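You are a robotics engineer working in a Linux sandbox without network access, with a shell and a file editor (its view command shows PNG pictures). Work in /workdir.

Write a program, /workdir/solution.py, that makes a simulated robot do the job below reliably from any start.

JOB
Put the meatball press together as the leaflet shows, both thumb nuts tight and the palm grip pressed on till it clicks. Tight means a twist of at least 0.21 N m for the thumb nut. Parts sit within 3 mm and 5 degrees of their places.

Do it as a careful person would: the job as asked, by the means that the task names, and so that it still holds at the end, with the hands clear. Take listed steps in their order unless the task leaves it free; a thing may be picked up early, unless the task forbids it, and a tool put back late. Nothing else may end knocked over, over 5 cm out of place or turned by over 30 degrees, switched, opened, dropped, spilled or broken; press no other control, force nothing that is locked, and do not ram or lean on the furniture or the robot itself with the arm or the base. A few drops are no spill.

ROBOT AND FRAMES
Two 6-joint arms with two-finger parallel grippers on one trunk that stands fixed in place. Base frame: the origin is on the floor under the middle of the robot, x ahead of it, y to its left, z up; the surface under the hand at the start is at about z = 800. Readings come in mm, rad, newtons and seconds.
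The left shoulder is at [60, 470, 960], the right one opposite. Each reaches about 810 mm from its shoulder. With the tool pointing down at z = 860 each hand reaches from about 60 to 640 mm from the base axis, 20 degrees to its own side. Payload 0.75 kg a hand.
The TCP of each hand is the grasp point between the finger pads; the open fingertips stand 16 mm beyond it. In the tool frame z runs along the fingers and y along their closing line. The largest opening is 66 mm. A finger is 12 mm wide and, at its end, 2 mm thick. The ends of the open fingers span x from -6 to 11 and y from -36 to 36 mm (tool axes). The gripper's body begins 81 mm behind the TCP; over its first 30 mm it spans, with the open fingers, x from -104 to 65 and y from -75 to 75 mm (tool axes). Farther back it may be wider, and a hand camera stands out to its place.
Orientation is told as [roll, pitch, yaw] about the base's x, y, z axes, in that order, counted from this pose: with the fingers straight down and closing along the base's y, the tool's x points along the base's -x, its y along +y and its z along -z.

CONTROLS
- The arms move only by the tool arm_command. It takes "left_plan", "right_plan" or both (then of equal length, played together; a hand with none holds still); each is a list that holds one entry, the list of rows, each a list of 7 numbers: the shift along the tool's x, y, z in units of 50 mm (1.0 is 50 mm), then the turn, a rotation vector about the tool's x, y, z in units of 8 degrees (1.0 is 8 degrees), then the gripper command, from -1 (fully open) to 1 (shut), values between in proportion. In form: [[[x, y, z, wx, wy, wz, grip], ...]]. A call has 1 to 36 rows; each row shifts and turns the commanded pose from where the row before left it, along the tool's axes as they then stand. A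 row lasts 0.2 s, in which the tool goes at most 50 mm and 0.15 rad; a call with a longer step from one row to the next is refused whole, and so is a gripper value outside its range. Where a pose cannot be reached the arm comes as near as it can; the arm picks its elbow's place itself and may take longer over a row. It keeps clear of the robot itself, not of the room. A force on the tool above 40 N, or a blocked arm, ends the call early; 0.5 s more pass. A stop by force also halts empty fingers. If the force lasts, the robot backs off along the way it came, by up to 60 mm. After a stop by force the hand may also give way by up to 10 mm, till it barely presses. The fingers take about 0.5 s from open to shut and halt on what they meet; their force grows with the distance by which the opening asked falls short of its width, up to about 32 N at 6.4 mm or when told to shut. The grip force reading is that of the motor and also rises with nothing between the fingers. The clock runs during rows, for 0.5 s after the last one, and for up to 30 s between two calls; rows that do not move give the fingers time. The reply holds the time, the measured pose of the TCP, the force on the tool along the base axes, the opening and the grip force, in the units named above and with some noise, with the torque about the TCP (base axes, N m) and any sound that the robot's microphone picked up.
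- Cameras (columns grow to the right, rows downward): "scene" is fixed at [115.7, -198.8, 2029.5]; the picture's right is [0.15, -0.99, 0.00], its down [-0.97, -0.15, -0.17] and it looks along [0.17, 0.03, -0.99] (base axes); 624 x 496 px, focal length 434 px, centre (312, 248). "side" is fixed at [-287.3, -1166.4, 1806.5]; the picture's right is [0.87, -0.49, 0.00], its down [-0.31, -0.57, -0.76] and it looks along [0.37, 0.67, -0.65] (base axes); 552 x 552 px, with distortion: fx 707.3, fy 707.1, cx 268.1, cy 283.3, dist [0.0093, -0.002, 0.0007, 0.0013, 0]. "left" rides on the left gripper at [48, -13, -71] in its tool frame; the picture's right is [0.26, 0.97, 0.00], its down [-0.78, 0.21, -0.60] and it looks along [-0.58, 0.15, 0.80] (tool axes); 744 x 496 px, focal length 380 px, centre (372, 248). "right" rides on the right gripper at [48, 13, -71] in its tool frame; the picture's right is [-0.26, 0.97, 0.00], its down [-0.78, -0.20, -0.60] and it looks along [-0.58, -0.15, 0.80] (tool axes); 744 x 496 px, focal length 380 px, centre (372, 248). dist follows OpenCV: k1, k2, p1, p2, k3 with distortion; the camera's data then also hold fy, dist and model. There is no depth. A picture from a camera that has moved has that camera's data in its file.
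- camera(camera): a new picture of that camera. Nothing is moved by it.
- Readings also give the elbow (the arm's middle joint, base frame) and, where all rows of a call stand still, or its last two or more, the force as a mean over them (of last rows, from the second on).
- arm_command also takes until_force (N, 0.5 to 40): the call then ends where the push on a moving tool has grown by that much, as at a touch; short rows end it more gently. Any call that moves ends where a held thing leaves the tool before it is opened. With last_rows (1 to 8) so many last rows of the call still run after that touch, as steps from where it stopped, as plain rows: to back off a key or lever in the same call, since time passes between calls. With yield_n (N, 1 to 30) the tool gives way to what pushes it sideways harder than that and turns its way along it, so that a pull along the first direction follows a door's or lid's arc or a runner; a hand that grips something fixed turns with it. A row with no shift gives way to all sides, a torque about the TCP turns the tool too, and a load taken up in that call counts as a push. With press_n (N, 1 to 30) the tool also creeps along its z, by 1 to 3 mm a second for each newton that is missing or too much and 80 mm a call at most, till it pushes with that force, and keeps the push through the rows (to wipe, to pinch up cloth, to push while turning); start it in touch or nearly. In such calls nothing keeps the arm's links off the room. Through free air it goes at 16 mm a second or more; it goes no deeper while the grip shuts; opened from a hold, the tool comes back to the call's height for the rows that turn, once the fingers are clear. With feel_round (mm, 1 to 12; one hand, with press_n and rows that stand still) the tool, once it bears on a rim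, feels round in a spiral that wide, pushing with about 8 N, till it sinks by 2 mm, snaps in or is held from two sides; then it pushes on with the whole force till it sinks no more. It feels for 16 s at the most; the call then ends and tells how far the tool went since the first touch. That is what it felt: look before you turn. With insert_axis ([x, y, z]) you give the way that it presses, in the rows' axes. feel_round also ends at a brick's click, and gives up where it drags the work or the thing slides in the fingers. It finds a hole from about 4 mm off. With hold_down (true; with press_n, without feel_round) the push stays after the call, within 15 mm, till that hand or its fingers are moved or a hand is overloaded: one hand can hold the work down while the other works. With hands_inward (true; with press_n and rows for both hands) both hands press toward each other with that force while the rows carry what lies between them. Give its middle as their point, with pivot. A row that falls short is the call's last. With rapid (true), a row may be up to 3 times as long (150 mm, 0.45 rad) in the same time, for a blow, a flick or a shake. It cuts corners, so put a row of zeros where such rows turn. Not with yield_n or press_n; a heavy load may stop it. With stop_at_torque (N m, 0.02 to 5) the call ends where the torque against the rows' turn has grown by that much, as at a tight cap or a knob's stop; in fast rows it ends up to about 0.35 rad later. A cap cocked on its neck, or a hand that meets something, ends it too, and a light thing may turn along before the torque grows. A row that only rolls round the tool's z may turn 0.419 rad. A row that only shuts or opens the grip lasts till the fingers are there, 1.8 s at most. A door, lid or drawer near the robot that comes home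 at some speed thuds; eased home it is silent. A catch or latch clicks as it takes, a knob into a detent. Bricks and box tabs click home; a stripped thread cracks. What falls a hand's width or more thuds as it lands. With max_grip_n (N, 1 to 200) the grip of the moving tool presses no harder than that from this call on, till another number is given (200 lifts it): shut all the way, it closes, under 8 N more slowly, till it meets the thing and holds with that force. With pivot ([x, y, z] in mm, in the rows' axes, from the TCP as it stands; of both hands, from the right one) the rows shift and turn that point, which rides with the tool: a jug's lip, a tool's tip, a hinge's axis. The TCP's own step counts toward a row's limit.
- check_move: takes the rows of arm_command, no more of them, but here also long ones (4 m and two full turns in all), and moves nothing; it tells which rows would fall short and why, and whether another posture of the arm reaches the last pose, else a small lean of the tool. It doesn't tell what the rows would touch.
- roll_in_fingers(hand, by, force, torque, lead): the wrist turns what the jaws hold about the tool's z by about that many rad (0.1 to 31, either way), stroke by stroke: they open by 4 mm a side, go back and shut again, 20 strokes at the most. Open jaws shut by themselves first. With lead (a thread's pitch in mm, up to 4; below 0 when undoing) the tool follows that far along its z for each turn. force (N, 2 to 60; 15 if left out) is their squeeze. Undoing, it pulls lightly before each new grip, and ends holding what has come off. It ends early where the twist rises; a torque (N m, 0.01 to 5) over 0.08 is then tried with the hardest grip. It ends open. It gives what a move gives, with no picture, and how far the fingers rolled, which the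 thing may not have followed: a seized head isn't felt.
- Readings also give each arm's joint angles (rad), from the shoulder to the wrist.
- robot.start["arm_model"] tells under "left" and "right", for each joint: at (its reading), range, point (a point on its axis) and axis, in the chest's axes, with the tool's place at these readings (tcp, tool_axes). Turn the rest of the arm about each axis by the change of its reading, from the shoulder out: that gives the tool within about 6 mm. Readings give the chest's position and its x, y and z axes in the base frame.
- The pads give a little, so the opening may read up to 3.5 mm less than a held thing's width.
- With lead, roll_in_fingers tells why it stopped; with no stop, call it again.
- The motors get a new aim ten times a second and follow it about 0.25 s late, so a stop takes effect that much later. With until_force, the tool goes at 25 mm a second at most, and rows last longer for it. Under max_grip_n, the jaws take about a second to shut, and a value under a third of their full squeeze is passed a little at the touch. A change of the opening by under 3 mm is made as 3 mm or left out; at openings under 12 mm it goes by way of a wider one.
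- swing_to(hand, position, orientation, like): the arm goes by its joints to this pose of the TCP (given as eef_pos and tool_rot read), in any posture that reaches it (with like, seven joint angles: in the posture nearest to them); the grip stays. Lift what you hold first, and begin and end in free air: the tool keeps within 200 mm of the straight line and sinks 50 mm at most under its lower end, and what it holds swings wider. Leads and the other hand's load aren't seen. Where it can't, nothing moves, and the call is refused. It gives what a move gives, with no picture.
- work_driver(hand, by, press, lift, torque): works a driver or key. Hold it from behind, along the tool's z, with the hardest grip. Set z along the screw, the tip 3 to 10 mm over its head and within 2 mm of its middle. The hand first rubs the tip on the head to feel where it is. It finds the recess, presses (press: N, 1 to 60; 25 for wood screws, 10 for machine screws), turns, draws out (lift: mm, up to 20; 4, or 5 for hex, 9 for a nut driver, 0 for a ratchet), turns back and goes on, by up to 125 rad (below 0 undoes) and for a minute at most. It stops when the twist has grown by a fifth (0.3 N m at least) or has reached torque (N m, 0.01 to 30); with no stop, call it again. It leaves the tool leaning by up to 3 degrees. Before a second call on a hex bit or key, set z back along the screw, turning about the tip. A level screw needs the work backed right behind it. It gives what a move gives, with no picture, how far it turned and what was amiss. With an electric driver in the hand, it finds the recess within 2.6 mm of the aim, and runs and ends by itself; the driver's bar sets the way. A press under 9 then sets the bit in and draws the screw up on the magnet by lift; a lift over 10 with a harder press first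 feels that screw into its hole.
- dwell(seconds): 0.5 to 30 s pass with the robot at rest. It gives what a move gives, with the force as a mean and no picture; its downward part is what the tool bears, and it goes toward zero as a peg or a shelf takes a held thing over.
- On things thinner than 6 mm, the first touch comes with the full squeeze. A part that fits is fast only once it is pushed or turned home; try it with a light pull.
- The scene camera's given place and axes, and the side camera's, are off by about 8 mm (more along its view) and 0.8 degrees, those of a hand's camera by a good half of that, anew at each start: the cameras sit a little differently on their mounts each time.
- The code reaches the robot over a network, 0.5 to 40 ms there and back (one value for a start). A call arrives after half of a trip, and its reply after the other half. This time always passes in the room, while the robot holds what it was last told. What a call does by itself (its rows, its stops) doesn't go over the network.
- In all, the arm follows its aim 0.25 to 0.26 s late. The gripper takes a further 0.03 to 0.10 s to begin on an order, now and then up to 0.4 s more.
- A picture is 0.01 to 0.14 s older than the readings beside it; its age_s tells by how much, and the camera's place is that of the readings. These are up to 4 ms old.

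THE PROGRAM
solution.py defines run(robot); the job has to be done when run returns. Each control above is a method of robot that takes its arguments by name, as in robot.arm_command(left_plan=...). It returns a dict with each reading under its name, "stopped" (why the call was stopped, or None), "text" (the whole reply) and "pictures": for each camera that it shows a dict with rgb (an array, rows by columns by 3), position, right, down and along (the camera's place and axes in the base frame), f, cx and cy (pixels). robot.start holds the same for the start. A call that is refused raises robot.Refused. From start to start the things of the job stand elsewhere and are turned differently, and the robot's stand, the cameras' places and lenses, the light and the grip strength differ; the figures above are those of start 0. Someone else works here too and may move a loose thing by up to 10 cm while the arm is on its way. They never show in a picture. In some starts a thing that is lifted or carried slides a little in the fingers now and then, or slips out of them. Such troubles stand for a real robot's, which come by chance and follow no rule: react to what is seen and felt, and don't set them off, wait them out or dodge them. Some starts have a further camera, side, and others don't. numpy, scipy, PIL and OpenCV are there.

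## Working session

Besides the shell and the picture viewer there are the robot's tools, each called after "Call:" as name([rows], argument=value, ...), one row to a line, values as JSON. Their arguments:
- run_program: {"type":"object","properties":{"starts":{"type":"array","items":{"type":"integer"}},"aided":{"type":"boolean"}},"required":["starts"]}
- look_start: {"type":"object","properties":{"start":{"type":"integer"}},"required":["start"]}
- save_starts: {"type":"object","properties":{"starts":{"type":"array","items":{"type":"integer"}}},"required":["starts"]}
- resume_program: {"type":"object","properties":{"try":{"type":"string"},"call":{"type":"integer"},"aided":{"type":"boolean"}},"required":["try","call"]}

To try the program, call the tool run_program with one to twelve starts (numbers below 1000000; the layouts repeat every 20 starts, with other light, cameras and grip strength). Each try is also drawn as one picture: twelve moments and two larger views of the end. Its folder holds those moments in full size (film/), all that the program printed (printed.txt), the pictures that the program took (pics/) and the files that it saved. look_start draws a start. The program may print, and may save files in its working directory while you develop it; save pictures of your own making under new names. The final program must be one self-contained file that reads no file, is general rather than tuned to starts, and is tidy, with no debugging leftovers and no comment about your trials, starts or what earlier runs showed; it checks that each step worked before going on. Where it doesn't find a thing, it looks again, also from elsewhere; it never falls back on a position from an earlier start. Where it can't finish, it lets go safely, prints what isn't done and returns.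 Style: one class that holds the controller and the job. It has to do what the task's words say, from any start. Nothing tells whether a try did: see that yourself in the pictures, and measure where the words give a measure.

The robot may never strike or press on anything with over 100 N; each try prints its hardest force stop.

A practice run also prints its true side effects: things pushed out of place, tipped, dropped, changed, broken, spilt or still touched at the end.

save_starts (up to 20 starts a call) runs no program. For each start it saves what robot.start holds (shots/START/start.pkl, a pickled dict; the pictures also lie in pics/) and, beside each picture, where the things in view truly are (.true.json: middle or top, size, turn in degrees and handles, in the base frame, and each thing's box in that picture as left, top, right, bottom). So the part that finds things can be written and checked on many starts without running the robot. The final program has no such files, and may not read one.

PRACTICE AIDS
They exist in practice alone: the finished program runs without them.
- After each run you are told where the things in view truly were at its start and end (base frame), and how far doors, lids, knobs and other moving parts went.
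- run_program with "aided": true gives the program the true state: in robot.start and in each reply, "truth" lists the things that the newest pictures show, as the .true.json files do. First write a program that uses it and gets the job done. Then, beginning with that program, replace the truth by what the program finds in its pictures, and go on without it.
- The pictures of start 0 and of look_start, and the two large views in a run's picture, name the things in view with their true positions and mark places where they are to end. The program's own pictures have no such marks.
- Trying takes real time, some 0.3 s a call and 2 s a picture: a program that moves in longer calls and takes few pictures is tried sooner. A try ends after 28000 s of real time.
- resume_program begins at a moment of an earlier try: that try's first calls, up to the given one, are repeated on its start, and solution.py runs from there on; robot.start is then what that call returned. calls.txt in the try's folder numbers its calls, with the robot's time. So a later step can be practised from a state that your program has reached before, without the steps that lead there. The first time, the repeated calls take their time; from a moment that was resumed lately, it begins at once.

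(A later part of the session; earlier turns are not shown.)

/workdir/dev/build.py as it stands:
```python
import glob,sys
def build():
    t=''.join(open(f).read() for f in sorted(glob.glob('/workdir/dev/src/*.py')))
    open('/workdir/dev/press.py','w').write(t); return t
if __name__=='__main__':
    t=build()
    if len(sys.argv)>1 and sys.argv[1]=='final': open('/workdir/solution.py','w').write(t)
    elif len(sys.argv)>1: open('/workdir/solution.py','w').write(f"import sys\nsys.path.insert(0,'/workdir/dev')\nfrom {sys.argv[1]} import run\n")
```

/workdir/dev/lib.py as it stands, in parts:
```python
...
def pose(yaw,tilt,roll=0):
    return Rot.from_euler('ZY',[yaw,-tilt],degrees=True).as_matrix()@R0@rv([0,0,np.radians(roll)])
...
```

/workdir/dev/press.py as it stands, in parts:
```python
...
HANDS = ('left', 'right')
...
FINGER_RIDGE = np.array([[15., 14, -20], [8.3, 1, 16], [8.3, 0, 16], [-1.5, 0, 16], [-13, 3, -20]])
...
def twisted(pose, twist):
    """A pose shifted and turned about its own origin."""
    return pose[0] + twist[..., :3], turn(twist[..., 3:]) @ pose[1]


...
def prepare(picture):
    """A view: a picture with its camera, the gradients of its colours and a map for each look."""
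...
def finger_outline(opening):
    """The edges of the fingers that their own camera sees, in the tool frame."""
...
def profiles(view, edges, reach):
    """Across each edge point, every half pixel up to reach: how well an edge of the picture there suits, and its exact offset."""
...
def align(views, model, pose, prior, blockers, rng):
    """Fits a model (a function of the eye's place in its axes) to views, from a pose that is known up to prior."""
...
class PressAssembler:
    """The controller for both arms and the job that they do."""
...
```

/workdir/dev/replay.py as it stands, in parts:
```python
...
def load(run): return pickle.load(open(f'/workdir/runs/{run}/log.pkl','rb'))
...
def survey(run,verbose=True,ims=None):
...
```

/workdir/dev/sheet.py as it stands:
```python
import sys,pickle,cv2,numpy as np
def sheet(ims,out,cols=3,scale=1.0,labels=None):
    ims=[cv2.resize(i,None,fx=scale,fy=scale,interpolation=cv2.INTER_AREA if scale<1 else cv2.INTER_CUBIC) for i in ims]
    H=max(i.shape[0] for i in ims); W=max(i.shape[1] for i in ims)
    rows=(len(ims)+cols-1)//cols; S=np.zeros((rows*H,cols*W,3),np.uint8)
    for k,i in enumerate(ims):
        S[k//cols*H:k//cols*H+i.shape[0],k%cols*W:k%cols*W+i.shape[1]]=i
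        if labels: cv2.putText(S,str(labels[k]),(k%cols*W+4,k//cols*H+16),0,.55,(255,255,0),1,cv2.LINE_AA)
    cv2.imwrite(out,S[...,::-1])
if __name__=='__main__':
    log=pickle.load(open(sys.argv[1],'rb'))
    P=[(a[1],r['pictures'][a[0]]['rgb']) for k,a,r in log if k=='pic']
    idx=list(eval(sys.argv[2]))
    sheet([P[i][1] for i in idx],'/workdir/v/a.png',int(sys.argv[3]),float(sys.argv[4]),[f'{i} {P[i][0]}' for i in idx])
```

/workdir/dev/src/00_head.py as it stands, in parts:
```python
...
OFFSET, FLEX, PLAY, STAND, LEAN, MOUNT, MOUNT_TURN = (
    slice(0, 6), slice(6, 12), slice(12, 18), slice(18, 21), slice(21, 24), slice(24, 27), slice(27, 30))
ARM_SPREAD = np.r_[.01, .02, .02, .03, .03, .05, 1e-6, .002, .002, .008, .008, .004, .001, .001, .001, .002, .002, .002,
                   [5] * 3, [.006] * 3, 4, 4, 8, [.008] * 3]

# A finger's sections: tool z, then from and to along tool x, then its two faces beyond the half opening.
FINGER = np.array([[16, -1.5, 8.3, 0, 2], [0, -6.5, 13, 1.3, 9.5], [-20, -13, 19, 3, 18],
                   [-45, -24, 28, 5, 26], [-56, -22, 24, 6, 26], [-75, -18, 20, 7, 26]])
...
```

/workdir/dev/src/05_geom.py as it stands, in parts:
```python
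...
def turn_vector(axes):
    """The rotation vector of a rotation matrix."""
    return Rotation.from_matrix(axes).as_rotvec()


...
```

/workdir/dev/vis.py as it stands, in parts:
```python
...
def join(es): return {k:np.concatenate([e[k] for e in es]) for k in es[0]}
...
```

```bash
                  surprise=twist @ np.linalg.solve(prior, twist), edges=edges, shares=support / edges.weight)


def contrast(view, sort, poses, gap):
    """For poses that lie close together: the summed contrast of the right look across a thing's edges, and how many of them show."""
    centre = poses[0].mean(0), poses[1][len(poses[1]) // 2]
    distance = np.linalg.norm(centre[0] - view.eye[0])
    model = outline(sort, (view.eye[0] - centre[0]) @ centre[1])
    model = chosen(model, np.flatnonzero(model.look != PLAIN))
    model = chosen(model, slice(None, None, 1 + len(model.look) // 50))
    at_centre, tangents, outward = (project(view, centre[0] + (model.points + way) @ centre[1].T) for way in (0, model.tangents, model.outward))
    normals = (tangents - at_centre)[:, ::-1] * [-1, 1]
    normals *= (np.copysign(max(1.5, gap * view.focal / distance), ((outward - at_centre) * normals).sum(1)) / (np.linalg.norm(normals, axis=1) + 1e-9))[:, None]
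    pixels = project(view, poses[0][:, None] + model.points @ np.swapaxes(poses[1], 1, 2))
    inside, outside = (view.maps[(model.look, *nearest_pixels(view, pixels + way * normals))] for way in (-1, 1))
    shows = view.free[nearest_pixels(view, pixels)] / max(len(model.look), 1)
    return (np.clip((inside - outside) * 2, -.5, 1) * shows).sum(1), shows.sum(1)
E
cat > src/10_class.py <<'E'


class PressAssembler:
    """The controller for both arms and the job that they do."""

    class Trouble(Exception):
        """A step that did not work."""

    def __init__(self, robot):
        self.robot = robot
        self.reply = robot.start
        self.rng = np.random.default_rng(0)
        self.spread = np.zeros((0, 0))
        self.arm = {hand: Record(errors=np.zeros(len(ARM_SPREAD)), slot=self.new_unknowns(ARM_SPREAD), goal=self.joints(hand),
                                 last_seen=self.joints(hand), slack=np.zeros(6), friction=FRICTION.copy(), opening=FULL_OPENING,
                                 held=None, eye=self.nominal_eye(hand)) for hand in HANDS}
        self.parts = []
        self.surveyed = False
        self.board = self.base = None
E
python3 - <<'E'
p='/workdir/dev/src/20_motion.py'; t=open(p).read()
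a=t.index("    def tool_pose("); b=t.index("    def width(")
t="\n"+t[:a].lstrip('\n').replace("# ---","    # ---",1).replace("        # ---","    # ---",1)+'''    def tool_pose(self, hand, angles=None, errors=None):
        """Where the tool truly is at these readings."""
        angles = self.joints(hand) if angles is None else angles
        errors = self.arm[hand].errors if errors is None else errors
        origins, frames = links(angles + errors[..., OFFSET] + errors[..., PLAY] + errors[..., FLEX] * weight_torques(angles)[0])
        return onto((SHOULDER[hand] + errors[..., STAND], turn(errors[..., LEAN])), (origins[..., 6, :], frames[..., 5, :, :]))

    def eye_pose(self, hand, angles=None, errors=None):
        """Where a hand's camera truly is at these readings."""
        errors = self.arm[hand].errors if errors is None else errors
        return onto(self.tool_pose(hand, angles, errors), twisted(self.arm[hand].eye, errors[..., MOUNT.start:]))

    def readings_for(self, hand, position, axes):
        """The readings at which the tool truly has this pose; NaN beyond the joints' ranges."""
        errors = self.arm[hand].errors
        lean = turn(errors[LEAN])
        angles = joint_angles((position - SHOULDER[hand] - errors[STAND]) @ lean, lean.T @ axes) - errors[OFFSET] - errors[PLAY]
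        angles = angles - errors[FLEX] * weight_torques(angles)[0]
        return np.where(((angles > JOINT_LOW) & (angles < JOINT_HIGH)).all(-1, keepdims=True), angles, np.nan)

'''+t[b:]
open(p,'w').write(t)
p='/workdir/dev/src/30_plan.py'; t=open(p).read()
t=t.replace('''            local = np.vstack([local, np.c_[hold.position + cover[:, :3] @ hold.axes.T, cover[:, 3]]])''','''            local = np.vstack([local, np.c_[hold.pose[0] + cover[:, :3] @ hold.pose[1].T, cover[:, 3]]])''')
a=t.index('        held = [arm.held for arm'); b=t.index("    def clearance(")
t=t[:a]+'''        found = [((np.zeros(3), np.eye(3)), ROBOT_STAND), (self.board.pose, SURROUNDINGS + [UNSEEN_PARTS] * (not self.surveyed)),
                 (onto(self.board.pose, (LEAFLET_FOOT, spin(1, LEAFLET_LEAN))), [LEAFLET])]
        return found + [(item.pose, solids(item.kind)) for item in [self.base] + self.parts
                        if not item.hand and not any(item is other for other in skip)]

'''+t[b:]
t=t.replace('other.hold','other.held').replace('arm.hold','arm.held').replace('pose_of(part)','part.pose').replace('pose_of(self.base)','self.base.pose').replace('roll / np.pi * sort.roll_cost','roll / np.pi')
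open(p,'w').write(t)
p='/workdir/dev/src/35_views.py'; t=open(p).read()
a=t.index("    def eye_pose("); b=t.index("    def viewpoint(")
open(p,'w').write(t[:a]+t[b:])
E
cat > src/40_belief.py <<'E'

    # ------------------------------------------------------------ what is known, and how well

    def new_unknowns(self, spreads):
        """Adds unknowns to the common covariance and tells where they are in it."""
        first = len(self.spread)
        self.spread = np.pad(self.spread, (0, len(spreads)))
        self.spread[first:, first:] = np.diag(np.square(spreads))
        return slice(first, len(self.spread))

    def new_thing(self, sort, pose, spreads):
        """A thing; while a hand holds it, its pose is counted in that hand's tool frame."""
        return Record(kind=sort, pose=pose, slot=self.new_unknowns(spreads), hand=None, fitted=False)

    def pose_of(self, item):
        return onto(self.tool_pose(item.hand), item.pose) if item.hand else item.pose

    def reset(self, item, pose, spreads, follows=None):
        """Gives a thing a new pose, known up to these spreads beyond what is unknown of the thing that it follows."""
        item.pose = pose
        step = np.eye(len(self.spread))
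        step[item.slot] = 0
        if follows:
            step[item.slot, follows.slot] = carry(pose[0] - follows.pose[0])
        self.spread = step @ self.spread @ step.T
        self.loosen([item], spreads)

    def loosen(self, items, spreads, about=None):
        """Allows for these things having moved together by about that much."""
        about = items[0].pose[0] if about is None else about
        effect = np.zeros((len(self.spread), 6))
        for item in items:
            effect[item.slot] = carry(item.pose[0] - about) * spreads
        self.spread += effect @ effect.T

    def forget_play(self, hand):
        """What was learnt about the joints' play holds less, the farther they have moved since."""
        arm = self.arm[hand]
        keep = np.exp(-.03 - np.linalg.norm(self.joints(hand) - arm.last_seen) / .25)
        index = np.r_[arm.slot][PLAY]
        arm.errors[PLAY] *= keep
        self.spread[index] *= keep
        self.spread[:, index] *= keep
        self.spread[index, index] += (1 - keep**2) * ARM_SPREAD[PLAY]**2
        arm.last_seen = self.joints(hand)

    def arm_slopes(self, hand, pose_at, about):
        """How a pose on an arm twists about a point with each unknown."""
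        arm = self.arm[hand]
        steps = np.diag(ARM_SPREAD * 1e-3)
        positions, axes = pose_at(hand, None, arm.errors + np.vstack([0 * ARM_SPREAD, steps]))
        slopes = np.zeros((6, len(self.spread)))
        slopes[:, arm.slot] = np.c_[positions[1:] - positions[0], turn_vector(axes[1:] @ axes[0].T)].T / steps.diagonal()
        return carry(about - positions[0]) @ slopes

    def thing_slopes(self, item):
        """How a thing twists with each unknown."""
        slopes, axes = np.zeros((6, len(self.spread))), np.eye(3)
        if item.hand:
            slopes, axes = self.arm_slopes(item.hand, self.tool_pose, self.pose_of(item)[0]), self.tool_pose(item.hand)[1]
        slopes[:, item.slot] = np.kron(np.eye(2), axes)
        return slopes

    def shift_belief(self, change):
        for arm in self.arm.values():
            arm.errors = arm.errors + change[arm.slot]
        for item in [self.board, self.base] + self.parts:
            item.pose = twisted(item.pose, change[item.slot])

    # ------------------------------------------------------------ looking

    def blockers(self, item=None):
        """The pieces that may hide a thing, with their poses."""
        return [([piece for piece in other.kind.shape if piece.hides], self.pose_of(other))
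                for other in [self.base] + self.parts if other is not item]

    def observe(self, view, item=None, least=.3):
        """Fits a thing, or else the camera's own fingers, to a view. A good fit corrects all that is known."""
        hand = view.hand
        for last in (False, False, True):
            view.eye = self.eye_pose(hand)
            if item:
                pose, slopes = self.pose_of(item), self.thing_slopes(item)
                model, blockers = partial(outline, item.kind), self.blockers(item)
            else:
                pose = self.tool_pose(hand)
                slopes, model, blockers = self.arm_slopes(hand, self.tool_pose, pose[0]), lambda eye: finger_outline(self.width(hand)), ()
            slopes = slopes - self.arm_slopes(hand, self.eye_pose, pose[0])
            prior = slopes @ self.spread @ slopes.T + np.diag([.1] * 3 + [.0005] * 3)**2
            fit = align([view], model, pose, prior, blockers, self.rng)
            fit.good = fit.quality > least and fit.support > 5 and fit.surprise < 40
            if not fit.good:
                return fit
            gain = np.linalg.solve(prior, slopes @ self.spread).T
            self.shift_belief(gain @ fit.twist)
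            if last or np.linalg.norm(fit.twist[:3]) < 10 and np.linalg.norm(fit.twist[3:]) < .03 or item not in (None, self.base):
                break
        self.spread -= gain @ (prior - fit.spread) @ gain.T
        self.spread = (self.spread + self.spread.T) / 2
        view.eye = self.eye_pose(hand)
        return fit

    def view_from(self, hand):
        """A new picture from a hand, with the parts of it that the grippers cover."""
        view = prepare(self.robot.camera(camera=hand)['pictures'][hand])
        view.hand, view.angles = hand, self.joints(hand)
        for each in HANDS:
            self.forget_play(each)
        if not self.arm[hand].held:
            view.fingers = self.observe(view)
        view.eye = self.eye_pose(hand)
        position, axes = self.tool_pose(hand)
        covered = np.zeros(view.free.shape, np.uint8)
        for side in (-1, 1):
            corners = np.array([(x, side * (self.width(hand) / 2 + y), z) for z, x0, x1, y0, y1 in FINGER[:5]
                                for x, y in ((x0, y0), (x1, y0), (x0, y1), (x1 - .4 * (y1 - y0), y1))])
            cv2.fillConvexPoly(covered, cv2.convexHull(project(view, position + corners @ axes.T).astype(np.int32)), 1)
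        view.free &= cv2.dilate(covered, np.ones((9, 9), np.uint8)) == 0
        centres, radii = self.balls(OTHER[hand], self.joints(OTHER[hand])[None], self.width(OTHER[hand]))
        view.balls = np.c_[centres[0], radii]
        return view

    def in_view(self, view, item):
        """Whether any of a thing can lie in a view."""
        position, axes = self.pose_of(item)
        local = (position + axes[:, 2] * item.kind.height / 2 - view.eye[0]) @ view.eye[1]
        return (np.abs(local[:2]) - view.middle / view.focal * local[2] < 1.4 * np.hypot(item.kind.radius, item.kind.height / 2)).all()

    def look(self, hand, *wanted):
        """Takes a picture and fits the base, the board, the wanted things and those on the press or nearby to it."""
        view = self.view_from(hand)
        others = [part for part in self.parts if not part.hand and not any(part is item for item in wanted)
                  and np.linalg.norm(part.pose[0] - view.eye[0]) < 330]
        view.fits = {}
        for item in [self.base, self.board] + others + list(wanted):
            unseen = Record(good=False, quality=0., count=0.)
            view.fits[id(item)] = self.observe(view, item) if self.in_view(view, item) else unseen
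        return view
E
sed -i 's/^from types import SimpleNamespace as Record/from functools import partial\nfrom types import SimpleNamespace/' src/00_head.py
python3 - <<'E'
p='/workdir/dev/src/00_head.py'; t=open(p).read()
t=t.replace("from types import SimpleNamespace\n","from types import SimpleNamespace as Record\n")
open(p,'w').write(t)
p='/workdir/dev/src/40_belief.py'; t=open(p).read()
t=t.replace("or item not in (None, self.base):","or item and item is not self.base:")
open(p,'w').write(t)
E
cat > replay.py <<'E'
import pickle,time,sys
from press import *
from sheet import sheet
np.set_printoptions(precision=2,suppress=True,linewidth=200,sign=' ')
KINDS={'catch cup':CUP,'short spacer':SHORT_SPACER,'cradle plate':CRADLE,'brass die':DIE,'seal ring':RING,'press barrel':BARREL,'press plunger':PLUNGER,'long spacer':LONG_SPACER,'bridge bar':BRIDGE,'thumb nut':NUT,'palm grip':PALM_GRIP}
def load(run): return pickle.load(open(f'/workdir/runs/{run}/log.pkl','rb'))
def draw(rgb,view,fits,scale=1):
    im=cv2.resize((255*(rgb/255.)**.75).astype(np.uint8),None,fx=scale,fy=scale,interpolation=cv2.INTER_CUBIC)
    c,_=cv2.findContours(cv2.resize(view.free.astype(np.uint8),im.shape[1::-1],interpolation=0),cv2.RETR_LIST,cv2.CHAIN_APPROX_NONE); cv2.drawContours(im,c,-1,(120,0,120),1)
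    for f in fits:
        if hasattr(f,'edges'):
            for u,w in zip(f.edges.pixels,f.shares):
                cv2.circle(im,tuple((((u+.5)*scale-.5)*16).astype(int)),16,((0,255,0) if w>.2 else (255,0,255)) if getattr(f,'good',1) else (255,128,0),-1,cv2.LINE_AA,4)
    return im
def survey(run,verbose=True,ims=None):
    log=load(run); fake=Record(start=log[0][2]); b=PressAssembler(fake); T=log[0][2]['truth']
    c=np.array([t for t in T if t['name']=='press base'][0]['centre'][:2]); rng=np.random.default_rng(1)
    e=rng.normal(0,12,2); yaw=spin(2,rng.normal(0,.012))
    b.board=b.new_thing(BOARD,(np.r_[c+e,800],yaw),[3,3,.05,1e-4,1e-4,.005]); b.base=b.new_thing(BASE,(np.r_[c+e+rng.normal(0,2,2),809],yaw),[3,3,.1,3e-4,3e-4,.02])
    b.loosen([b.board,b.base],[14,14,0,0,0,.014]); views=[]
    for k,a,r in log:
        if k=='arm_command': b.reply=r
        if k=='camera' and a['camera']!='scene':
            fake.camera=lambda camera:r; t0=time.time(); h=a['camera']; v=b.look(h); views.append(v); F=[v.fingers,*v.fits.values()]; v.rgb=r['pictures'][h]['rgb']
            if verbose: print(h,' | '.join(f'{f.count:.0f} q{f.quality:.2f} s{getattr(f,"surprise",0):.0f}' for f in F),'play',b.arm[h].errors[PLAY]*1e3,f'{time.time()-t0:.1f}s')
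            if ims is not None: ims.append(draw(v.rgb,v,F))
    return b,views,c,log
if __name__=='__main__':
    ims=[]; b,views,c,log=survey(sys.argv[1],True,ims)
    print('base',b.base.pose[0]-[*c,809],turn_vector(b.base.pose[1])*1e3,'board',b.board.pose[0]-[*c,800],turn_vector(b.board.pose[1])*1e3)
    for h in HANDS:
        e=b.arm[h].errors; print(h,e[OFFSET]*1e3,e[FLEX]*1e3,e[STAND],e[LEAN]*1e3,e[MOUNT],e[MOUNT_TURN]*1e3)
    sheet([ims[i] for i in (0,1,3,6,8,11)],'../v/a.png',3,.85)
E
python3 build.py; python3 replay.py 027_start8
```

```text
left 72 q0.53 s3 | 360 q0.50 s0 | 138 q0.79 s6 play [ 0.   -0.01 -0.   -0.09 -0.21  0.05] 0.2s
left 72 q0.63 s22 | 214 q0.54 s7 | 79 q0.77 s1 play [ 0.16 -0.07  0.15  1.99  0.91  0.93] 0.1s
left 72 q0.49 s3 | 178 q0.62 s3 | 109 q0.85 s2 play [ 0.04  0.05  0.04 -1.06 -0.33 -0.06] 0.1s
left 72 q0.58 s7 | 10 q0.48 s0 | 134 q0.83 s3 play [ 0.11 -0.33 -0.51  0.95 -1.52 -0.18] 0.1s
left 72 q0.47 s1 | 18 q0.84 s4 | 60 q0.74 s4 play [ 0.06 -0.03 -0.12  3.68 -0.09  0.46] 0.1s
left 72 q0.68 s1 | 67 q0.71 s1 | 243 q0.69 s5 play [-0.03 -0.78 -0.51 -0.71  0.56 -0.09] 0.1s
right 72 q0.58 s0 | 363 q0.48 s0 | 115 q0.71 s2 play [-0.04  0.01  0.   -0.08  0.07  0.07] 0.2s
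right 72 q0.48 s2 | 228 q0.54 s0 | 87 q0.77 s5 play [-0.15 -0.03  0.08 -0.03  0.21  0.26] 0.1s
right 72 q0.43 s2 | 204 q0.58 s3 | 93 q0.79 s1 play [-0.06 -0.08 -0.19  0.75  0.13  0.71] 0.1s
right 72 q0.45 s4 | 49 q0.63 s2 | 128 q0.90 s13 play [ 0.54 -0.28 -0.12  0.77 -0.17 -0.57] 0.1s
right 72 q0.38 s1 | 10 q0.71 s1 | 58 q0.58 s2 play [ 0.27  0.38  0.37  0.51  0.23 -0.82] 0.1s
right 72 q0.52 s1 | 57 q0.47 s3 | 133 q0.71 s40 play [ 0.06 -0.81 -0.07  0.07  2.23  0.07] 0.1s
base [ 1.58 -2.04 -0.12] [-0.1   0.01 -5.88] board [ 1.49 -1.64  0.03] [ 0.01  0.   -6.47]
left [  0.36 -18.9    7.18 -10.98 -45.69  44.77] [  0.     0.32   0.52 -24.85   0.19   0.2 ] [-2.26  1.71 -3.79] [-2.09 -3.68  0.17] [-4.58 -1.54  6.24] [ 6.81 45.85 -1.67]
right [ -2.05   2.46   5.56 -14.06  13.75  55.81] [ 0.   -0.24  0.59  0.92 -2.9   0.17] [ 2.42 -0.14  1.23] [-4.09 -6.54 -0.94] [ 0.87 -2.95  9.67] [-4.68  4.93 -1.09]
```

```bash
cd /workdir/dev; cat > ffit.py <<'E'
from replay import *
import press
from scipy.optimize import least_squares
rng=np.random.default_rng(0)
data=[]
for s in range(10):
    log=load(f'027_start{s}'); b=PressAssembler(Record(start=log[0][2]))
    for h in HANDS:
        D=[]
        for k,a,r in log:
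            if k=='camera' and a['camera']==h:
                v=prepare(r['pictures'][h]); v.eye=b.arm[h].eye; w=a['widths'][h]; m=lambda e:finger_outline(w)
                f=align([v],m,(np.zeros(3),np.eye(3)),np.diag([4,4,8,.03,.03,.03])**2,(),rng); e=f.edges
                su,ex=profiles(v,e,9); i=su.argmax(1); n=np.arange(len(i)); ok=su[n,i]>.6
                u=e.pixels+e.normals*ex[n,i][:,None]; D.append(np.c_[(u-v.middle)/v.focal,e.group,np.full(len(u),w)][ok])
        data.append((b.arm[h].eye,np.vstack(D)))
G0=FINGER_RIDGE.copy(); free=[(0,0),(0,1),(1,1),(1,0),(4,0),(4,1),(2,0),(3,0)]
def res(x,each=False):
    G=G0.copy()
    for k,ij in enumerate(free): G[ij]+=x[k]
    out=[]
    for n,(eye,D) in enumerate(data):
        c,R=twisted(eye,x[len(free)+6*n:][:6]); g=D[:,2].astype(int); side=g%2*2-1; first=np.array([0,2,3])[g//2]
        P=[(G[first+j]+np.c_[0*g,D[:,3]/2,0*g])*np.c_[0*g+1,side,0*g+1] for j in (0,1)]
        N=np.cross(*[(p-c)@R for p in P]); out.append((N[:,0]*D[:,0]+N[:,1]*D[:,1]+N[:,2])/np.hypot(N[:,0],N[:,1])*380)
    if each: return out,G
    return np.r_[np.concatenate(out),x[len(free):]/np.tile([4,4,5,.008,.008,.008],len(data))*2,x[:len(free)]/[10,10,3,1,3,3,.3,.3]]
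s=least_squares(res,np.zeros(len(free)+6*len(data)),loss='soft_l1',f_scale=.5,x_scale='jac',max_nfev=40)
out,G=res(s.x,True); print(G)
for n,o in enumerate(out): print(n//2,len(o),f'{np.median(np.abs(o)):.2f}',s.x[len(free)+6*n:][:6]*[1,1,1,1e3,1e3,1e3])
o=np.concatenate(out); D=np.vstack([d for _,d in data])
for g in range(6): print(g,[f'{np.median(o[m]):.2f}/{np.median(np.abs(o[m])):.2f}' for w in (12,30,66) for m in [(D[:,2]==g)&(abs(D[:,3]-w)<3)]])
E
python3 ffit.py
```

```text
[[ 15.73  17.49 -20.  ]
 [  8.15   2.12  16.  ]
 [  8.3    0.    16.  ]
 [ -1.64   0.    16.  ]
 [-14.2    3.53 -20.  ]]
0 357 0.16 [  0.75  -0.89  -3.34  -0.85 -11.66   5.52]
0 353 0.17 [ 1.79 -4.25  5.04  0.49 -4.12  0.35]
1 307 0.17 [ 3.14  1.27  3.1   1.55  2.23 -2.26]
1 337 0.20 [-2.3   3.14 -0.75  2.42  1.93  9.57]
2 253 0.29 [-7.89  7.32  8.69  0.37 -2.26 -2.07]
2 328 0.23 [-6.65  0.48  9.81  4.66  5.3   7.79]
3 330 0.18 [ 2.16  6.8   1.68 -1.42 -0.4  -1.78]
3 347 0.21 [  1.76   2.95  -5.97 -12.5    2.24  13.07]
4 334 0.18 [  5.06   4.75   1.74 -12.35  -1.25   0.45]
4 345 0.12 [ 3.83  2.    0.53 -4.74 -7.38 -5.28]
5 316 0.35 [ 1.55 10.77  1.51 -2.02 -0.79 -3.09]
5 312 1.36 [ 2.59  9.62 -0.3  43.36 19.16 17.63]
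6 321 0.18 [-1.98 -3.32  3.36 -0.94  3.7   2.41]
6 327 0.22 [ 4.67  3.82 -4.55  2.43 -6.59  2.01]
7 312 0.19 [ -2.07   0.07   0.46   3.22   1.25 -10.83]
7 304 0.31 [10.04 -0.63 -4.04  4.26  5.72 -3.18]
8 325 0.21 [-1.14 -1.84  8.01  3.77  3.85 -0.04]
8 320 0.18 [ 1.53 -2.16  9.78  1.53  3.73  2.96]
9 282 0.38 [ 9.87  1.82 -4.4   3.35 -3.75 -3.4 ]
9 350 0.18 [-1.4   3.95  1.55 -0.36 -1.76  5.07]
0 ['-0.01/0.19', '-0.06/0.13', '-0.10/0.25']
1 ['-0.18/0.23', '0.02/0.13', '0.03/0.21']
2 ['-0.13/0.24', '-0.08/0.15', '0.05/0.16']
3 ['0.23/0.28', '0.12/0.17', '-0.06/0.16']
4 ['0.08/0.28', '-0.02/0.29', '-0.08/0.20']
5 ['0.10/0.25', '0.11/0.41', '-0.01/0.28']
```

```bash
cd /workdir/dev; sed -i 's/^FINGER_RIDGE = .*/FINGER_RIDGE = np.array([[15.7, 17.5, -20], [8.2, 2.1, 16], [8.3, 0, 16], [-1.6, 0, 16], [-14.2, 3.5, -20]])/; s/4, 4, 8, \[.008\] \* 3\]/[5.5] * 3, [.007] * 3]/; s/\[-20, -13, 19, 3, 18\]/[-20, -14, 19, 3, 18]/' src/00_head.py; python3 build.py; cat > t_cal.py <<'E'
from replay import *
for s in range(10):
    b,views,c,log=survey(f'027_start{s}',False)
    print(s,'F',' '.join(f'{v.fingers.quality*10:.0f}/{v.fingers.surprise:.0f}' for v in views),' B',' '.join('/'.join(f'{getattr(f,"surprise",0):.0f}{"" if f.good or f.count<15 else "!"}' for f in v.fits.values()) for v in views))
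    print('   base-board',(b.base.pose[0]-b.board.pose[0])[:2],turn_vector(b.base.pose[1]@b.board.pose[1].T)[2]*1e3)
    for h in HANDS:
        e=b.arm[h].errors; print('   ',h[0],(e[OFFSET]*1e3).round(),(e[FLEX]*1e3).round(),e[STAND].round(),(e[LEAN]*1e3).round(),e[MOUNT].round(1),(e[MOUNT_TURN]*1e3).round())
E
python3 t_cal.py | sed 's/  */ /g; s/\. / /g'
```

```text
0 F 7/3 7/0 8/0 8/1 6/0 9/0 8/2 8/0 6/1 8/1 7/1 8/0 B 0/1 2/1 1/3 0!/1 0/0 1/3 1/2 2/1 3/1 0/2 0/0 3/12
 base-board [-0.12 -0.12] 0.08859965207002966
 l [ 1 2 -2 13 40 -41.] [ 0 -0 -0 1 -2 -0.] [ 1 1 -0.] [ 1 -1 0.] [ 0.6 -0.8 -3.3] [ -1 -10 7.]
 r [ -2 7 -1 27 -0 -16.] [ 0 -1 0 -1 -4 -0.] [ 0 -1 1.] [ 1 -2 -1.] [ 1.8 -4.2 5.1] [ 2 -4 0.]
1 F 7/1 7/1 5/0 8/1 5/0 8/0 7/2 6/1 6/1 8/1 6/0 9/1 B 0/7 2/3 1/2 5/4 1/1 0/12 0/9 3/5 1/4 0/1 0/0 0/2
 base-board [-0.32 0.83] -0.5154231570984155
 l [ -1 12 -2 6 -13 -34.] [ 0 -1 -0 1 -2 0.] [ 0 2 3.] [ 1 -2 -1.] [ 3 1.3 3 ] [ 1 4 -1.]
 r [ 6 17 -4 -31 -6 -47.] [ 0 -1 -0 1 3 -0.] [-0 -0 2.] [ 2 -3 2.] [-2.3 3 -0.8] [ 2 2 7.]
2 F 7/0 7/1 7/0 8/0 6/0 9/0 7/0 8/1 7/0 8/1 6/0 7/0 B 0/2 2/2 5/2 0/5 0/4 1/11 0/9 1/1 1/0 3/9 0/0 1/7
 base-board [-0.33 1.26] -0.28203919569018293
 l [ -6 4 5 36 -21 -94.] [ 0 -2 0 7 5 0.] [-2 -1 0.] [ 2 1 -2.] [-8 7.2 8.9] [-2 -2 -2.]
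 r [ 2 8 -5 0 -6 13.] [ 0 -1 -1 2 2 0.] [ 2 2 3.] [-2 3 1.] [-6.7 0.2 9.9] [ 4 6 5.]
3 F 7/2 8/0 6/0 8/0 6/0 8/0 7/7 8/1 7/0 9/0 6/0 8/0 B 0/3 1/1 3/2 1/6 0/0 0/5 0/5 2/3 3/2 1!/4 1/2 1/8
 base-board [-0.11 1.88] -0.32748537237857994
 l [ -2 17 -2 14 -10 5.] [ 0 -0 -0 1 -2 -0.] [-0 1 5.] [-2 -4 -1.] [ 2.2 6.9 1.6] [-1 -0 -2.]
 r [ 4 8 -11 -29 9 -6.] [ 0 -0 -1 3 4 -0.] [ 0 1 3.] [-0 6 2.] [ 1.7 2.8 -6 ] [-13 3 11.]
4 F 7/4 7/0 7/0 8/0 6/0 9/0 7/1 8/1 7/1 8/0 6/0 9/1 B 0/6 1/1 1/1 1/6 0/1 1/1 2/11 1/4 1/4 0/4 0/2 1/8
 base-board [-0.12 -0.19] 0.259694553340395
 l [-2 2 1 11 -4 56.] [ 0 -1 -0 2 4 -0.] [-4 1 -0.] [ 2 0 -1.] [ 5 5 1.8] [-11 -1 2.]
 r [-13 9 -3 48 61 -3.] [ 0 -1 -0 -0 7 -0.] [ 5 -0 0.] [ 4 -2 -5.] [ 3.8 1.8 0.4] [-6 -6 -7.]
5 F 7/0 8/0 5/0 8/0 6/0 9/0 7/0 6/0 7/0 6/1 6/0 8/0 B 1/5 1/2 2/4 0/1 0/0 0/16 0/15 1/4 1/2 1/8 1/3 0/7
 base-board [ 0.02 1.68] 0.33151315990215374
 l [ 3 5 -4 -19 -19 6.] [ 0 0 -0 2 1 -0.] [-1 1 1.] [-5 0 1.] [ 1.7 10.8 1.2] [-3 -0 -3.]
 r [-2 10 -1 -6 -1 41.] [ 0 -0 -0 1 4 0.] [ 1 0 2.] [ 1 -5 -1.] [ 6.1 7.4 -6.6] [-2 3 3.]
6 F 7/1 7/1 6/0 8/2 6/0 8/0 7/3 7/0 7/0 7/0 6/0 8/0 B 0/3 2/1 2/2 0/1 0/0 2/24 0/2 1/8 1/1 0!/2 1/1 1/9
 base-board [-0.13 3.84] 0.2077479043842442
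 l [ 8 3 -6 -7 7 77.] [ 0 -0 -0 3 2 -0.] [ 3 2 1.] [-1 3 3.] [-2.1 -3.1 3.4] [-0 6 4.]
 r [ 7 14 -7 -14 -56 -36.] [ 0 -1 -0 0 -3 -0.] [-4 -0 -0.] [ 1 -3 2.] [ 4.8 3.7 -4.7] [ 2 -7 -0.]
7 F 6/2 7/1 5/1 7/0 7/0 9/0 8/0 8/0 6/0 7/1 5/0 8/0 B 0/1 1/0 2/3 0/1 0/0 1/4 0/2 2/3 3/3 2/3 1/3 0/15
 base-board [-0.46 2.37] -1.3059846046324664
 l [ -2 -12 0 22 -19 35.] [ 0 1 0 3 -1 -0.] [-3 1 -1.] [ 1 3 -1.] [-2.2 0.1 0.5] [ 2 3 -10.]
 r [-7 12 -4 34 -7 1.] [ 0 -0 -0 -2 1 -0.] [ 3 0 4.] [-3 -5 -3.] [10.1 -0.7 -4.3] [ 4 7 -5.]
8 F 7/3 8/1 7/0 8/0 6/0 8/0 7/0 7/1 6/0 7/1 5/0 8/0 B 0/6 2/1 2/3 2!/3 0/1 1/1 0/1 2/3 4/1 1/15 0/0 2/48!
 base-board [-0.12 -0.18] 0.16659885539784888
 l [ -3 6 -3 -9 -17 39.] [ 0 -1 -0 4 5 -0.] [-2 1 1.] [-1 1 -1.] [-1.3 -1.8 8 ] [ 4 6 1.]
 r [ -1 6 6 -14 14 54.] [ 0 -1 1 1 -2 0.] [ 2 1 1.] [ 1 -4 -0.] [ 1.5 -2.3 9.6] [ 1 5 2.]
9 F 6/3 3/4 5/1 3/7 4/1 4/0 7/1 7/0 6/0 7/1 4/0 9/0 B 0/1 9/2 1/6 6/12 0/6 1/2 0/4 3/1 2/1 1/7 0/3 3/20
 base-board [-0.36 -1.16] -0.17110609761655918
 l [-8 2 -9 62 72 41.] [ 0 -0 1 14 -2 -0.] [-2 3 5.] [ 4 2 -3.] [ 5.6 1.5 2.1] [ 9 -3 14.]
 r [-5 -6 5 59 13 56.] [ 0 -1 -0 -2 -1 0.] [ 4 -2 -2.] [ 1 1 -2.] [-1.4 3.5 1.5] [-3 -1 1.]
```

```bash
cd /workdir/dev; cat > t_f.py <<'E'
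from replay import *
import press
P0=press.prepare
for s in (1,3,5,6,8):
  out=[]
  for z in (.99,.995,1,1.005,1.01):
    def prep(p):
        v=P0(p); v.focal*=z; return v
    press.prepare=prep
    b,views,c,log=survey(f'027_start{s}',False)
    out.append(f'{z}: '+'/'.join(f"{sum(getattr(f,'surprise',0) for v in views[i:i+6] for f in v.fits.values()):.0f}" for i in (0,6))+f' dy {(b.base.pose[0]-b.board.pose[0])[1]:.1f}')
  print(s,' | '.join(out))
E
python3 t_f.py; python3 - <<'E'
from replay import *
ims=[]; b,views,c,log=survey('027_start6',False,ims); i2=[]; survey('027_start8',False,i2); i3=[]; survey('027_start9',False,i3)
sheet([ims[5],ims[11],i2[11],i2[0],i3[0],i3[1]],'../v/a.png',3,.88)
E
```

```text
1 0.99: 42/15 dy 1.0 | 0.995: 37/13 dy 1.0 | 1: 39/24 dy 0.8 | 1.005: 38/28 dy 0.8 | 1.01: 41/33 dy 0.9
3 0.99: 44/26 dy 1.7 | 0.995: 23/27 dy 1.8 | 1: 23/30 dy 1.9 | 1.005: 28/32 dy 1.8 | 1.01: 29/40 dy -0.1
5 0.99: 53/67 dy 4.8 | 0.995: 32/88 dy 3.1 | 1: 32/44 dy 1.7 | 1.005: 50/58 dy 0.5 | 1.01: 45/109 dy -0.2
6 0.99: 22/23 dy 3.8 | 0.995: 19/45 dy 2.7 | 1: 38/27 dy 3.8 | 1.005: 61/31 dy 0.3 | 1.01: 66/38 dy 0.4
8 0.99: 22/33 dy 0.3 | 0.995: 18/69 dy -0.1 | 1: 22/78 dy -0.2 | 1.005: 27/89 dy -0.2 | 1.01: 31/103 dy -0.2
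```

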